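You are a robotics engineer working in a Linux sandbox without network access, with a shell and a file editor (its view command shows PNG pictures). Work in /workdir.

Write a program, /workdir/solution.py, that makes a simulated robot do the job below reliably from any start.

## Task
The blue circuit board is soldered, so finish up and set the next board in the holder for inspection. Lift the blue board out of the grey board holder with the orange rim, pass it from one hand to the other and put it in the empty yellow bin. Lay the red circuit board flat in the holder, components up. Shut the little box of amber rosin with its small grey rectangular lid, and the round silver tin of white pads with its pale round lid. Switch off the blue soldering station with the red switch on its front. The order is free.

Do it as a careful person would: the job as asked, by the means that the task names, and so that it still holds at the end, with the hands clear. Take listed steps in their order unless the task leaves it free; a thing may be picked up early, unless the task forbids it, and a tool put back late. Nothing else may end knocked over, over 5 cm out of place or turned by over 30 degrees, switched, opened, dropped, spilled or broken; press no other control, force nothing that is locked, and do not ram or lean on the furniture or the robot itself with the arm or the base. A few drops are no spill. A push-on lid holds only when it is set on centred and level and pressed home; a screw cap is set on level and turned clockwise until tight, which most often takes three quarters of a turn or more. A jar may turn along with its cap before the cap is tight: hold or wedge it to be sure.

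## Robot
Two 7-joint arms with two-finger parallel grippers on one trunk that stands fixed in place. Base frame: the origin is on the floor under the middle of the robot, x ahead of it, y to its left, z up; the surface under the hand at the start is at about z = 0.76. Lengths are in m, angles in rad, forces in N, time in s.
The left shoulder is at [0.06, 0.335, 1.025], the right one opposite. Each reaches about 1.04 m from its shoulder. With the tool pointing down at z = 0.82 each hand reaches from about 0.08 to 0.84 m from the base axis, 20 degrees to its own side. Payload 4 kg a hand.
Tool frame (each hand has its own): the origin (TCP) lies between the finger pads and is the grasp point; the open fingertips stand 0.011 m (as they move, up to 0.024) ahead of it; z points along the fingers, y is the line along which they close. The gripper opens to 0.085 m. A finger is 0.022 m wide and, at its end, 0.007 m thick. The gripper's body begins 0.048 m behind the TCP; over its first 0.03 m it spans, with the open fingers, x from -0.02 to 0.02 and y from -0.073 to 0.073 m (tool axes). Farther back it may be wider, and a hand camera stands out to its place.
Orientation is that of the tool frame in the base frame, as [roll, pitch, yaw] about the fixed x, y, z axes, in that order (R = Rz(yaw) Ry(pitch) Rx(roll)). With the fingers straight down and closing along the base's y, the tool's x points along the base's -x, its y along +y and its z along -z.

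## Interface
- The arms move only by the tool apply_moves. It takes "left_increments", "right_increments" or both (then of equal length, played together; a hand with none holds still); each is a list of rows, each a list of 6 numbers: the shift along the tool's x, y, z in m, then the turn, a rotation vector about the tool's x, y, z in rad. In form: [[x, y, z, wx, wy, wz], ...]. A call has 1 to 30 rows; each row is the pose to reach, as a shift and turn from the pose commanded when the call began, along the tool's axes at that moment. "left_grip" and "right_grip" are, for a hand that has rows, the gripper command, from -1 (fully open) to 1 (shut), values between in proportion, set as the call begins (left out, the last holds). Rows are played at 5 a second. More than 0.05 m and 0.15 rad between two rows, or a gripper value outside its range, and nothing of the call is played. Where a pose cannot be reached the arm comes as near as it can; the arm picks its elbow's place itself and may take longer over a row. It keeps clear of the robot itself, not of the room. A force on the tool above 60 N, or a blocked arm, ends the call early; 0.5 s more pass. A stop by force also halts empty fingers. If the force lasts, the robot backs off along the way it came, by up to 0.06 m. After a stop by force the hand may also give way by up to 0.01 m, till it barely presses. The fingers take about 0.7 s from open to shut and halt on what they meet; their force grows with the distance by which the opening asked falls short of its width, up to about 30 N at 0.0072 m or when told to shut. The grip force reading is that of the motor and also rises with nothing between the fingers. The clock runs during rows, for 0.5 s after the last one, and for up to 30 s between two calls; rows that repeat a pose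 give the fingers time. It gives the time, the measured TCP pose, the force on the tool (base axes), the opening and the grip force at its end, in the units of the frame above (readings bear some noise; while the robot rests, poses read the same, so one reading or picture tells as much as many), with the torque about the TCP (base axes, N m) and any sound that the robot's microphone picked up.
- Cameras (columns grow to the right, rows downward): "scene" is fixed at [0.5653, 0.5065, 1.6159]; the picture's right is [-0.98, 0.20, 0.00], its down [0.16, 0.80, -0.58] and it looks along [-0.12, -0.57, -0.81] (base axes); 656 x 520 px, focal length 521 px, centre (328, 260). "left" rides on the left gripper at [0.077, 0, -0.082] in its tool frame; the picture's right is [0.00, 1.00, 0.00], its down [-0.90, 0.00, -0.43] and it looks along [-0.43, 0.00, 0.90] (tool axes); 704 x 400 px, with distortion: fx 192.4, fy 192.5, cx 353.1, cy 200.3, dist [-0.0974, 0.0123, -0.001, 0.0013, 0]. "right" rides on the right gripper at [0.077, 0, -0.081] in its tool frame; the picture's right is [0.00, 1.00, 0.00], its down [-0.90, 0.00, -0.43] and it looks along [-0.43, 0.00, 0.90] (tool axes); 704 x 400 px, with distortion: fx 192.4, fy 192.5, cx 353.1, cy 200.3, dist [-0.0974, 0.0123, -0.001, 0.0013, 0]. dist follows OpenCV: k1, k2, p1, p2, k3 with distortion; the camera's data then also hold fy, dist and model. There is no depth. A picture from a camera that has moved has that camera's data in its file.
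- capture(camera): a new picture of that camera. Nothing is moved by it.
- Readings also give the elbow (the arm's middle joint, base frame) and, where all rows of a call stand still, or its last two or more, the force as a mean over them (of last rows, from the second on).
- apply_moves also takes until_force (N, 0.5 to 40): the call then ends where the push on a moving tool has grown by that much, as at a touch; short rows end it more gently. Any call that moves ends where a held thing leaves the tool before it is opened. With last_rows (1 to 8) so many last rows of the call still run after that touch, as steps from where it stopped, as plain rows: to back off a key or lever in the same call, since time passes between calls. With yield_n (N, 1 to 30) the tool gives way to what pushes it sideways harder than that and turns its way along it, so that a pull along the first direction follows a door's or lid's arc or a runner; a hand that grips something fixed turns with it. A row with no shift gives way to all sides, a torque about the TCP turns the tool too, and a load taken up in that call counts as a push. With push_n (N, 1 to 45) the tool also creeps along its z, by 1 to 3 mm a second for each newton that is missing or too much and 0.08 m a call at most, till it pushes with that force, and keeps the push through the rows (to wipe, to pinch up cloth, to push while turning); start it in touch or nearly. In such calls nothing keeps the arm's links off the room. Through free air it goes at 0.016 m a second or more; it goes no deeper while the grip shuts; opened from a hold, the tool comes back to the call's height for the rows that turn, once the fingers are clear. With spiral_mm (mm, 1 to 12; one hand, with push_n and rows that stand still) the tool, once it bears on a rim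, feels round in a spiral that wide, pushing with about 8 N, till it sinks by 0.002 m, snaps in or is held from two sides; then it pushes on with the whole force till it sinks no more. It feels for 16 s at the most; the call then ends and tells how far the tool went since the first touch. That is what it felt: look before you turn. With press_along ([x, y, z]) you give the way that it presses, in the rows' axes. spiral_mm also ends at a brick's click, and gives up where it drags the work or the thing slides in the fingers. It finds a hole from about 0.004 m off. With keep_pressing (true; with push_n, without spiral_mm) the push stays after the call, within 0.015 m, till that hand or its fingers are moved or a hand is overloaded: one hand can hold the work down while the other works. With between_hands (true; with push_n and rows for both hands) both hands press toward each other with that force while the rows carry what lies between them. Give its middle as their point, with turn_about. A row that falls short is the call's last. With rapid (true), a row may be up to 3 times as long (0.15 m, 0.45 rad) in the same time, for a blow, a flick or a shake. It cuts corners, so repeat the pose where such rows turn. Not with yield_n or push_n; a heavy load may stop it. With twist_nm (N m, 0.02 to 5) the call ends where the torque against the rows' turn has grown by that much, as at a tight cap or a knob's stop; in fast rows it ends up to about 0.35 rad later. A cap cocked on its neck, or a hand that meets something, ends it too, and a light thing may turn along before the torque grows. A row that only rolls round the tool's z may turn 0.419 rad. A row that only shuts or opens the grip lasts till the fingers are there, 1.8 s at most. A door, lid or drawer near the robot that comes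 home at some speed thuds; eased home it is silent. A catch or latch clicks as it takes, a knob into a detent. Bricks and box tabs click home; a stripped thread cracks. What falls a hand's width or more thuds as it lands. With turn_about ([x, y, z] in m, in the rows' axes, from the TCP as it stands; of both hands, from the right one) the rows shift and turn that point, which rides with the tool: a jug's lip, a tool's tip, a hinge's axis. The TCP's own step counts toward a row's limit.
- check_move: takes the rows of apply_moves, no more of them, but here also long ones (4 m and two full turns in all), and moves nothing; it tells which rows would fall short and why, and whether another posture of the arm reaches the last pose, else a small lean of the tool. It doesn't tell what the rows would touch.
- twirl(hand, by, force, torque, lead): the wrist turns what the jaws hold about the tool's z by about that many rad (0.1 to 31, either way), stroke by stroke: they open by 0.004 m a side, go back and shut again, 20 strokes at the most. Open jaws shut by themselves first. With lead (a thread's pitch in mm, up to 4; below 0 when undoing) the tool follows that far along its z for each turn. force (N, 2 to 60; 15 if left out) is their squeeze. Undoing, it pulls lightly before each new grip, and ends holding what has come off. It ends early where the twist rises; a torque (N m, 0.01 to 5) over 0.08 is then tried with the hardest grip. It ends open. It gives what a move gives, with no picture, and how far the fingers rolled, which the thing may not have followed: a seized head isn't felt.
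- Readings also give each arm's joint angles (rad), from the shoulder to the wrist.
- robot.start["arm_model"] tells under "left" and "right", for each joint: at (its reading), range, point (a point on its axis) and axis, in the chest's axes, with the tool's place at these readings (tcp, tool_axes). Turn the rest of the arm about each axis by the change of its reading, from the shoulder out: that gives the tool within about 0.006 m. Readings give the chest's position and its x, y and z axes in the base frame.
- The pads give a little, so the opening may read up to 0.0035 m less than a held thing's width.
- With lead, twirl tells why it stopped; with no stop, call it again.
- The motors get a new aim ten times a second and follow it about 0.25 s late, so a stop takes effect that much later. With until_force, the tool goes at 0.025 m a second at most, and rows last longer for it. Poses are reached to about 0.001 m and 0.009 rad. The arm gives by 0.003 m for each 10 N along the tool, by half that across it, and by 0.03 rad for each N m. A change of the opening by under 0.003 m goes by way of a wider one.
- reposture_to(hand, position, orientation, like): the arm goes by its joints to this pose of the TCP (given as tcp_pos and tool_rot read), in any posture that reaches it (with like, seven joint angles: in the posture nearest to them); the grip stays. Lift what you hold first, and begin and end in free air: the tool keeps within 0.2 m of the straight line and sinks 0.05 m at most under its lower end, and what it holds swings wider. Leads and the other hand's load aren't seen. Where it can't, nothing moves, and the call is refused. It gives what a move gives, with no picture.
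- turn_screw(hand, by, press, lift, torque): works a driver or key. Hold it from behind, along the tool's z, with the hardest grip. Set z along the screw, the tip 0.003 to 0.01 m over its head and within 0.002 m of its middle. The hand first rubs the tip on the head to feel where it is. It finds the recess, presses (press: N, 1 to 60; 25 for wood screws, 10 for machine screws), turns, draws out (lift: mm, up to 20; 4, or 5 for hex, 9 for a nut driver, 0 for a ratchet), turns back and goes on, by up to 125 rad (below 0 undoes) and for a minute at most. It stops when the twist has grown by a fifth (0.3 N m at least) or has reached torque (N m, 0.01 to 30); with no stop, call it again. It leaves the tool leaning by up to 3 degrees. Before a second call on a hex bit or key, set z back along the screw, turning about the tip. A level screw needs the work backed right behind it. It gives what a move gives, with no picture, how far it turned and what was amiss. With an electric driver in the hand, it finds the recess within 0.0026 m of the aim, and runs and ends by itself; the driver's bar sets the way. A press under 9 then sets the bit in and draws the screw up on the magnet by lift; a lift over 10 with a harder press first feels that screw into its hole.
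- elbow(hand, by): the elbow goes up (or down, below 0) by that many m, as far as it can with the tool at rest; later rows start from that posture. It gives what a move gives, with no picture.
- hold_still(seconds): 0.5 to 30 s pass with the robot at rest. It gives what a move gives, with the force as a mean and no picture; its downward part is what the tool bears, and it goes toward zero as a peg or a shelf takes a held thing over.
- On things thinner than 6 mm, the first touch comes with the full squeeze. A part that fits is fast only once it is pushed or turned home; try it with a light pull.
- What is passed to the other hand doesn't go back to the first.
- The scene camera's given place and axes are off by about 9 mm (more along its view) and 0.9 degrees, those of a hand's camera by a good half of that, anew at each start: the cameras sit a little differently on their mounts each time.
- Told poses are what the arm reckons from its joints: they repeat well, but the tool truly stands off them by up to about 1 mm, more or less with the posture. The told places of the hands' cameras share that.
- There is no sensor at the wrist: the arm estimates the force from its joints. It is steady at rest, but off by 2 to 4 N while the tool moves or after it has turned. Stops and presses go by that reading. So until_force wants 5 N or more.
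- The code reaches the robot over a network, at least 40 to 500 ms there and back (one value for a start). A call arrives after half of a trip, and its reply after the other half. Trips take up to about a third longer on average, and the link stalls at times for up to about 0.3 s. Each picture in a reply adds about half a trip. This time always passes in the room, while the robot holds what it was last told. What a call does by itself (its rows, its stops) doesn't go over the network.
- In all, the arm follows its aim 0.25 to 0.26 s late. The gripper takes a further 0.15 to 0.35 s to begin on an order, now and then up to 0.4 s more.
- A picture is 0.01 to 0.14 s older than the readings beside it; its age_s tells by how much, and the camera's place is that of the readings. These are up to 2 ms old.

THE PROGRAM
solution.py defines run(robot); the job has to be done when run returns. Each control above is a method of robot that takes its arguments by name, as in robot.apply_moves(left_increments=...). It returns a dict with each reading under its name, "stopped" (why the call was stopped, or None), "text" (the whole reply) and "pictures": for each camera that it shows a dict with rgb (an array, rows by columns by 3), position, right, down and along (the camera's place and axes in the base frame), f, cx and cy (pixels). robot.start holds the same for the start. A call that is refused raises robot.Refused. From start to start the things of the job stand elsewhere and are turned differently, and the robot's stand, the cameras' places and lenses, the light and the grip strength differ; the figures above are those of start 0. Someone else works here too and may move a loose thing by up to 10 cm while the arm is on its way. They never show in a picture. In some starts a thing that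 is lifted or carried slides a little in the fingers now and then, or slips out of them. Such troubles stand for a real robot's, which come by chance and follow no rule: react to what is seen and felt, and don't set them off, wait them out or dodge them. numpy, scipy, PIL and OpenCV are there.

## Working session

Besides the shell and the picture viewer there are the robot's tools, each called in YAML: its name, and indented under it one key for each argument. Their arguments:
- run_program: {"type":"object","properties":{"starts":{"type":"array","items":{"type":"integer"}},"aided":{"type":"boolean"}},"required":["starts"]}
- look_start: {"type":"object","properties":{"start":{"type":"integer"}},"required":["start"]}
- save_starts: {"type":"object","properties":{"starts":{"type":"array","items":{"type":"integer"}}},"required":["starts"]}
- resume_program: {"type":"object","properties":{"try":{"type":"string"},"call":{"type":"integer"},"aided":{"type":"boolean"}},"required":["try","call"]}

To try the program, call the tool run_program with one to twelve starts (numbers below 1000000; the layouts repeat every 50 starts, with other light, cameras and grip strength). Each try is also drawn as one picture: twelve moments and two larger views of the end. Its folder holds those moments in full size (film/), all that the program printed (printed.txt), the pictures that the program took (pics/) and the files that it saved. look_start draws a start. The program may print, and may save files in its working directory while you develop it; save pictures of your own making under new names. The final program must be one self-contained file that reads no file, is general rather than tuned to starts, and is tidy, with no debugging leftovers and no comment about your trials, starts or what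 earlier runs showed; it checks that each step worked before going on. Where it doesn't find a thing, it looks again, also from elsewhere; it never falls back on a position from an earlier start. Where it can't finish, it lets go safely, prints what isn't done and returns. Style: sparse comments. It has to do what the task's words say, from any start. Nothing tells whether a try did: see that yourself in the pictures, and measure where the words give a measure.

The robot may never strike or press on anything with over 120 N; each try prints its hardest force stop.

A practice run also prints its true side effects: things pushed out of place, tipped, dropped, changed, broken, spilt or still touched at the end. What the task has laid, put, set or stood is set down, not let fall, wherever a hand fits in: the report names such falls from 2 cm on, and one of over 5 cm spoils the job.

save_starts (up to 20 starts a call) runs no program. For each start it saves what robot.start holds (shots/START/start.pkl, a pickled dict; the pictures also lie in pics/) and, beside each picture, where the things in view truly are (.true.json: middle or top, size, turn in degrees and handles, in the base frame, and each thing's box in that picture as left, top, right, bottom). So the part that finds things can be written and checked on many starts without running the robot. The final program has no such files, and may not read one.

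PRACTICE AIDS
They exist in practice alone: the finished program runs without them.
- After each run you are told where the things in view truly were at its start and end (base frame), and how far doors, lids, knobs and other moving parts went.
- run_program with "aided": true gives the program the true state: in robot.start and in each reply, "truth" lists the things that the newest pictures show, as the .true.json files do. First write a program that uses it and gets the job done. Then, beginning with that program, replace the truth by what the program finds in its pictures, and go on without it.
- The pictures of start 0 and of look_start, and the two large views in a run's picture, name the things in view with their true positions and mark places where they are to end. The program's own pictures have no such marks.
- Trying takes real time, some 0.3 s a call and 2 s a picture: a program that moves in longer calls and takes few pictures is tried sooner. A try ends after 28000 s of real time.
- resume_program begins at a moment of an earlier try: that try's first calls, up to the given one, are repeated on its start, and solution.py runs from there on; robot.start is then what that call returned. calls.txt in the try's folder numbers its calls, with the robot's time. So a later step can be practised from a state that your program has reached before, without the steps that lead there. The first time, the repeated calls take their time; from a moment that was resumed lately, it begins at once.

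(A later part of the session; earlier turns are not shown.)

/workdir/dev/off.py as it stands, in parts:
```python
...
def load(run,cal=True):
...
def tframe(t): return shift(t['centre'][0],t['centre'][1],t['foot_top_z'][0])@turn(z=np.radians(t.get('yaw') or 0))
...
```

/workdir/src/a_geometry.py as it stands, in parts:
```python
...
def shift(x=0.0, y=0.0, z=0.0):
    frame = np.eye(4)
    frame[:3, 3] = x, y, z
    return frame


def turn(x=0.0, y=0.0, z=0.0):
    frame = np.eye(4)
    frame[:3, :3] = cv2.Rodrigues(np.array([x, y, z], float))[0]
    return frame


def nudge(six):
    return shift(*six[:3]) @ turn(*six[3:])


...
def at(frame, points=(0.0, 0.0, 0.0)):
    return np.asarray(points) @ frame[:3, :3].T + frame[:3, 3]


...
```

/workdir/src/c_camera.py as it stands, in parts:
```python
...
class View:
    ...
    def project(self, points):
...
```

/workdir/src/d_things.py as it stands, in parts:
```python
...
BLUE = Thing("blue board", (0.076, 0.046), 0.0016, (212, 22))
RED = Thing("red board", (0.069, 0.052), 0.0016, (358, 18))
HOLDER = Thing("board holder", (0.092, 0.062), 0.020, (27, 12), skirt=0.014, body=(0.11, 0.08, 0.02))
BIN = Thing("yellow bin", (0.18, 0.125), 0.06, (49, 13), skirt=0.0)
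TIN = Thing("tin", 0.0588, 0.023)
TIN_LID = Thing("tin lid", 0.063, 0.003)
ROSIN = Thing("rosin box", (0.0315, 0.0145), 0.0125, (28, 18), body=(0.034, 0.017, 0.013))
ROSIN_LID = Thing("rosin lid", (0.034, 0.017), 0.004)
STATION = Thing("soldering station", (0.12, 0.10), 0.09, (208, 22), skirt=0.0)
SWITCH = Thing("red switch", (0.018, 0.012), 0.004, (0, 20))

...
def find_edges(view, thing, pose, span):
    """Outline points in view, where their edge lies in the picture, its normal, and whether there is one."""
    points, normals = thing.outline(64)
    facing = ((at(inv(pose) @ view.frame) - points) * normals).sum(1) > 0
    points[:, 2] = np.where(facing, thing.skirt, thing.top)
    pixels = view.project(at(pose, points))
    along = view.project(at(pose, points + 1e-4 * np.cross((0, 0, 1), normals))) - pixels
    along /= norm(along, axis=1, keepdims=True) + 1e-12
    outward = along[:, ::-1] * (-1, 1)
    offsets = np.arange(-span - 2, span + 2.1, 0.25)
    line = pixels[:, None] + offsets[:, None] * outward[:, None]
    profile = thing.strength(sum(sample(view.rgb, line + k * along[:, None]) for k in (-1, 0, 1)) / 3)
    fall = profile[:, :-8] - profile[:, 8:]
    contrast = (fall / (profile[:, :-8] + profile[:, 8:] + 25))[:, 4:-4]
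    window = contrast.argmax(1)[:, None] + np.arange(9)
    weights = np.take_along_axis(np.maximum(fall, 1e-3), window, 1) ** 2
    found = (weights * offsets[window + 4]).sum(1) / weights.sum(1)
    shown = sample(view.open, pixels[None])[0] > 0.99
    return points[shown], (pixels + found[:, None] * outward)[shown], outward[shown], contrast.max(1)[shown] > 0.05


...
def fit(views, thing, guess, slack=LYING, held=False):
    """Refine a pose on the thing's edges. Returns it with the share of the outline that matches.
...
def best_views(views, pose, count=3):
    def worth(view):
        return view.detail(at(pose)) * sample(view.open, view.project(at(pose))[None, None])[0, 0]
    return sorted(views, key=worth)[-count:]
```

View /workdir/v/a.png

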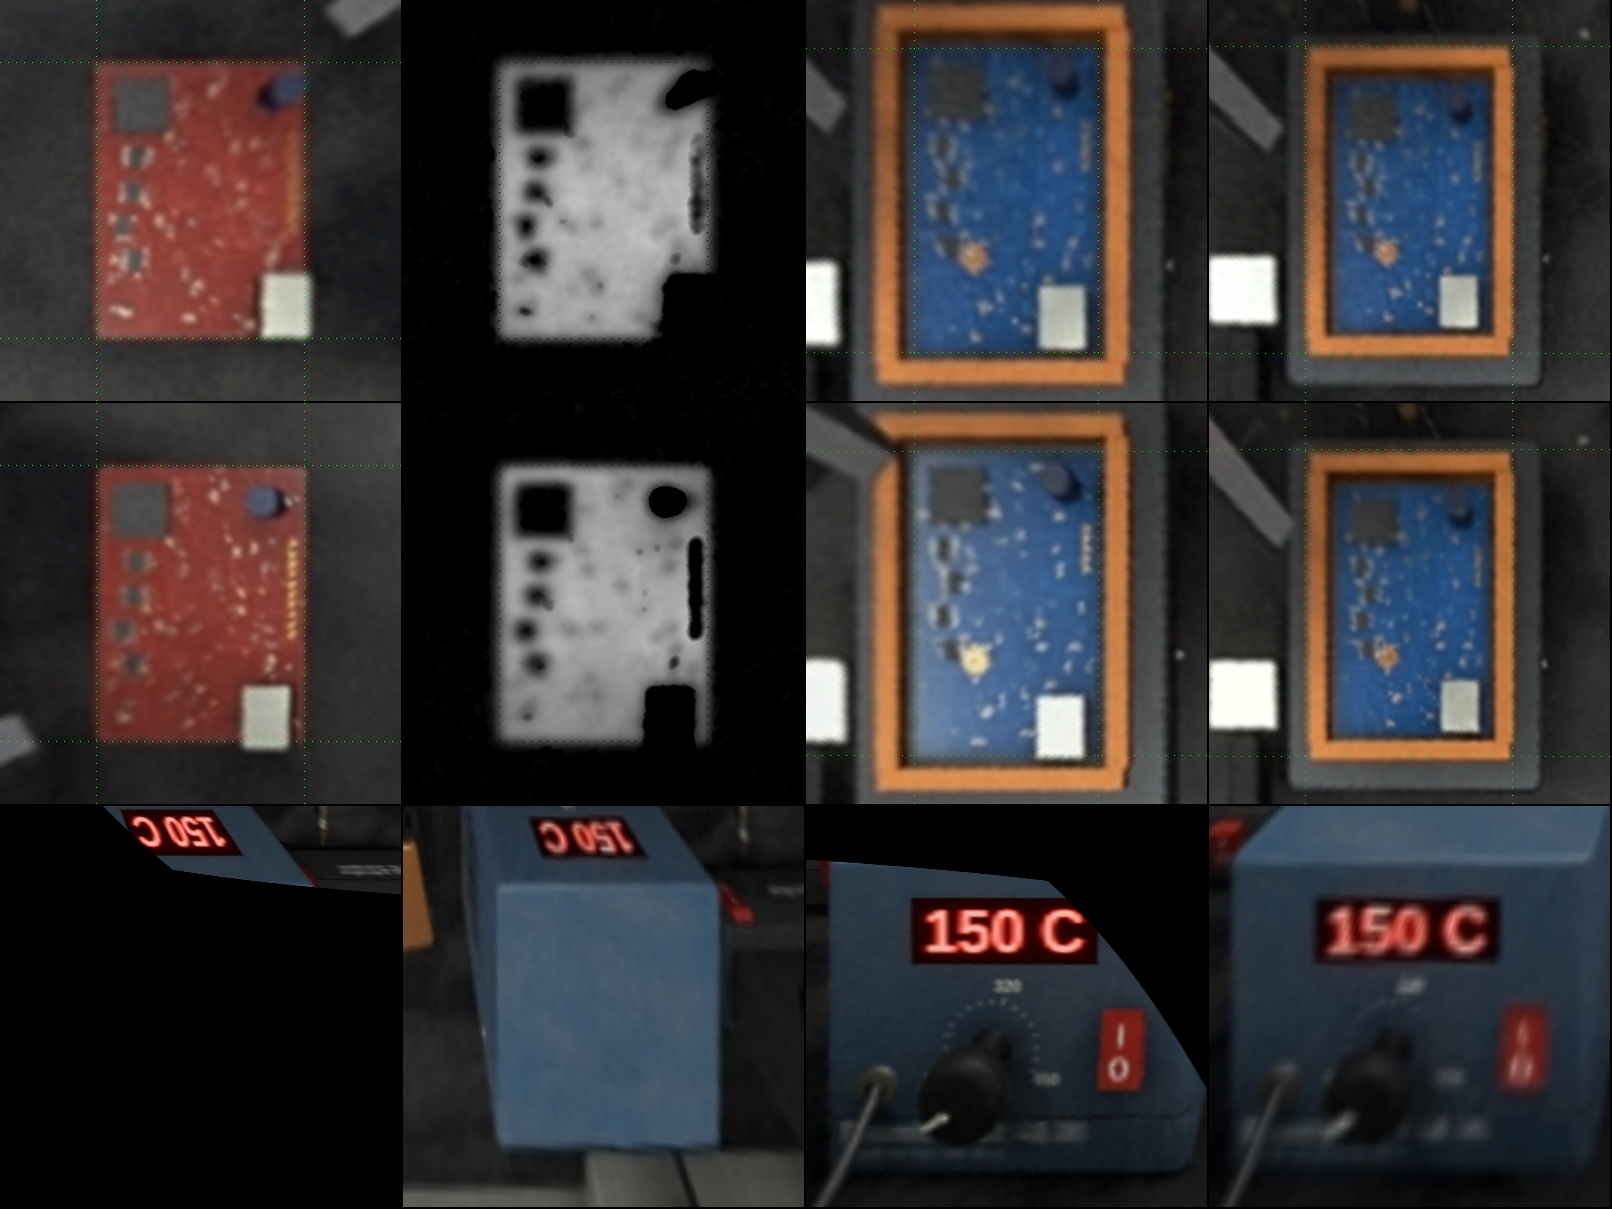

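```bash
cd /workdir && python3 - <<'E'
s=open('src/d_things.py').read()
s=s.replace('''    contrast = (fall / (profile[:, :-8] + profile[:, 8:] + 25))[:, 4:-4]
''','''    level = profile[:, :-8] + profile[:, 8:] if thing.hue is None else profile.max(1, keepdims=True)
    contrast = (fall / (level + 25))[:, 4:-4]
''').replace('(0.12, 0.10), 0.09','(0.13, 0.11), 0.09').replace('(0.018, 0.012), 0.004','(0.02, 0.0125), 0.004')
open('src/d_things.py','w').write(s)
E
cat > dev/t5.py <<'E'
exec(open('dev/off.py').read())
N={BLUE:'blue power board',RED:'salvaged circuit board',HOLDER:'board holder',BIN:'yellow parts bin',TIN:'alcohol pad tin',TIN_LID:'alcohol tin lid',ROSIN:'rosin box',ROSIN_LID:'rosin box lid',STATION:None}
O={th:[] for th in N}
for r in sorted(glob.glob('runs/009*')):
    V=load(r); S=[v for v in V if 'survey' in v.who]
    for th,n in N.items():
        vs=[v for v in V if n and v.s.get('tag')==n]
        T=tframe((vs or S)[-1].s['truth'][n]) if n else shift(*(at(tframe(S[-1].s['truth']['board holder']))+(0.232,0.052,0)))
        vs=vs or best_views(S,T)
        p,q=fit(vs,th,T@nudge([0.001,-0.001,0,0,0,0.02])); q2=fit(best_views(S,T),th,T)[1]
        E=[find_edges(v,th,p,3) for v in vs]
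        def mis(x):
            o=[]
            for v,(P,px,nn,ok) in zip(vs,E):
                Q=P.copy(); Q[:,:2]*=1+x[3:5]/th.half; Q[P[:,2]!=th.top,2]+=x[5]
                o.append(((v.project(at(p@shift(x[0],x[1])@turn(z=x[2]),Q))-px)*nn).sum(1)[ok])
            return np.r_[np.concatenate(o),x*10]
        x=least_squares(mis,np.zeros(6),loss='cauchy',f_scale=0.7,x_scale=0.01).x
        O[th].append('%s q %.2f %.2f e %4.1f %4.1f %4.1f size %.1f %.1f skirt %.1f'%(r[14:].ljust(4),q,q2,*(at(p)-at(T))*1000,*(2*(th.half+x[3:5])*1000),x[5]*1000))
for th in O: print(th.name); print('\n'.join(O[th]))
E
python3 dev/t5.py
```

```text
blue board
107  q 0.95 0.89 e -0.1 -0.4  0.2 size 76.3 45.7 skirt 0.0
13   q 0.91 0.91 e -0.1  0.2 -0.1 size 75.5 46.1 skirt 0.0
170  q 0.84 0.84 e -0.6  0.2  0.1 size 75.6 45.8 skirt 0.0
33   q 0.90 0.90 e -0.3 -0.2 -0.2 size 75.4 45.8 skirt 0.0
5    q 0.96 0.96 e -0.4  0.9  0.1 size 76.1 45.9 skirt 0.0
52   q 0.86 0.86 e  0.2  0.5  0.1 size 76.3 46.1 skirt 0.0
67   q 0.91 0.91 e  0.3 -0.5  0.0 size 75.7 45.8 skirt 0.0
9    q 0.96 0.94 e  0.9  0.5  0.3 size 76.3 45.9 skirt 0.0
red board
107  q 0.76 0.64 e  0.6  0.6  0.3 size 69.8 52.7 skirt 0.0
13   q 0.76 0.72 e -0.2 -0.1  0.2 size 69.3 52.5 skirt 0.0
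170  q 0.77 0.67 e -0.5 -0.0  0.5 size 70.0 53.2 skirt 0.0
33   q 0.90 0.74 e -0.1 -0.4  0.1 size 69.0 52.7 skirt 0.0
5    q 0.81 0.60 e -0.1  0.6  0.3 size 69.6 53.0 skirt 0.0
52   q 0.89 0.73 e  0.1  0.2  0.3 size 69.6 52.4 skirt 0.0
67   q 0.76 0.66 e  0.2 -0.9  0.2 size 69.5 52.8 skirt 0.0
9    q 0.86 0.64 e -0.7  0.1  0.1 size 69.0 52.4 skirt 0.0
board holder
107  q 1.00 1.00 e  0.3  0.7  0.1 size 92.4 61.7 skirt 3.1
13   q 1.00 1.00 e -0.5  0.2 -0.1 size 92.3 61.4 skirt 1.7
170  q 0.99 1.00 e -0.6  0.0  0.2 size 92.6 62.0 skirt 3.7
33   q 1.00 1.00 e -0.3 -0.3 -0.3 size 92.1 61.4 skirt 3.0
5    q 1.00 1.00 e -0.2  1.0 -0.1 size 92.2 61.7 skirt 2.5
52   q 0.96 0.98 e  0.0  0.4 -0.3 size 92.1 61.5 skirt 3.3
67   q 1.00 1.00 e -0.0 -0.3 -0.1 size 92.3 61.6 skirt 2.5
9    q 0.95 1.00 e -0.8  0.1 -0.2 size 92.2 61.6 skirt 3.9
yellow bin
107  q 0.26 0.25 e  6.6  4.7  0.0 size 184.2 126.3 skirt -0.8
13   q 0.20 0.21 e  6.0  4.1 -0.0 size 180.0 124.7 skirt -3.1
170  q 0.23 0.18 e  6.7  6.1  0.0 size 182.4 127.0 skirt 4.7
33   q 0.16 0.16 e -7.6  5.9 -0.0 size 182.3 126.7 skirt 4.3
5    q 0.26 0.27 e -0.2  9.4  0.0 size 176.0 122.3 skirt -2.1
52   q 0.43 0.42 e -1.3 -16.6 -0.0 size 176.8 125.6 skirt -2.3
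67   q 0.20 0.20 e  3.1  0.3  0.0 size 177.8 122.2 skirt -0.9
9    q 0.17 0.14 e -2.5  2.9 -0.1 size 177.8 124.0 skirt -4.1
tin
107  q 0.84 0.64 e -0.8  0.1  0.1 size 59.4 59.2 skirt 0.0
13   q 0.89 0.79 e -0.9 -0.2  0.2 size 59.1 59.4 skirt 0.0
170  q 0.39 0.09 e -3.0 -1.6  0.1 size 59.5 59.0 skirt 0.0
33   q 0.95 0.71 e -0.9 -0.2 -0.1 size 58.6 59.1 skirt 0.0
5    q 0.91 0.88 e -1.4  0.1  0.2 size 59.1 59.3 skirt 0.0
52   q 0.90 0.70 e -0.9  0.2  0.1 size 59.2 58.7 skirt 0.0
67   q 0.90 0.63 e -0.5 -1.1  0.2 size 59.4 59.2 skirt 0.0
9    q 0.97 0.68 e -1.5  0.0 -0.4 size 58.9 58.8 skirt 0.0
tin lid
107  q 1.00 1.00 e  0.1  0.6 -0.1 size 62.8 62.8 skirt 0.0
13   q 0.99 0.99 e -0.2  0.4 -0.0 size 62.4 62.7 skirt 0.0
170  q 1.00 0.96 e -0.9  0.4  0.0 size 63.0 63.1 skirt 0.0
33   q 1.00 0.97 e -0.6  0.2 -0.1 size 61.9 62.2 skirt 0.0
5    q 1.00 0.80 e -0.6  0.8 -0.1 size 62.6 62.7 skirt 0.0
52   q 1.00 0.90 e -0.4  0.6 -0.1 size 62.1 62.3 skirt 0.0
67   q 1.00 0.86 e  0.0 -0.6 -0.1 size 62.3 62.6 skirt 0.0
9    q 1.00 1.00 e -1.3  0.4 -0.1 size 61.8 62.1 skirt 0.0
rosin box
107  q 0.99 0.93 e -0.1  0.4 -0.2 size 30.9 13.9 skirt 0.0
13   q 1.00 0.95 e  1.4  0.3 -0.1 size 31.0 13.8 skirt 0.0
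170  q 0.98 0.98 e  1.4  0.8 -0.0 size 30.7 14.0 skirt 0.0
33   q 0.99 1.00 e -0.4 -1.6 -0.1 size 31.1 13.8 skirt 0.0
5    q 0.22 0.22 e -4.1  3.7 -0.0 size 26.1 12.6 skirt 0.0
52   q 1.00 0.99 e  1.6 -0.5 -0.0 size 30.9 13.6 skirt 0.0
67   q 1.00 1.00 e -0.8  1.1 -0.2 size 31.6 14.3 skirt 0.0
9    q 0.00 0.00 e -1.1 -0.9  0.0 size 31.5 14.5 skirt 0.0
rosin lid
107  q 1.00 1.00 e  0.1  0.6 -0.2 size 33.5 16.7 skirt 0.0
13   q 1.00 1.00 e  1.3  0.0 -0.2 size 33.5 16.6 skirt 0.0
170  q 1.00 1.00 e  1.0  0.3 -0.1 size 33.9 16.9 skirt 0.0
33   q 1.00 1.00 e -0.6 -1.1 -0.1 size 33.7 16.8 skirt 0.0
5    q 1.00 1.00 e  0.8 -0.6 -0.2 size 33.8 16.9 skirt 0.0
52   q 1.00 1.00 e  1.5 -0.4 -0.3 size 33.4 16.7 skirt 0.0
67   q 1.00 1.00 e -0.6  0.2 -0.1 size 33.8 16.9 skirt 0.0
9    q 1.00 1.00 e  0.8  1.1 -0.3 size 33.7 16.9 skirt 0.0
soldering station
107  q 0.61 0.61 e -0.6  1.7  0.2 size 135.2 112.7 skirt 1.0
13   q 0.72 0.73 e -0.6 -0.8  0.3 size 138.3 113.7 skirt 2.9
170  q 0.48 0.48 e -1.7  0.7  0.3 size 140.7 113.1 skirt 4.2
33   q 0.93 0.93 e -1.9 -0.1  0.2 size 136.0 111.6 skirt 0.0
5    q 0.77 0.77 e  1.6 -0.9  0.6 size 134.6 112.3 skirt 1.0
52   q 0.73 0.73 e  2.5  0.6  0.5 size 138.6 112.2 skirt 2.8
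67   q 0.68 0.69 e -0.6 -2.4  0.4 size 137.4 112.5 skirt 2.6
9    q 0.58 0.59 e -1.7  0.4  0.4 size 136.3 113.4 skirt 1.9
```

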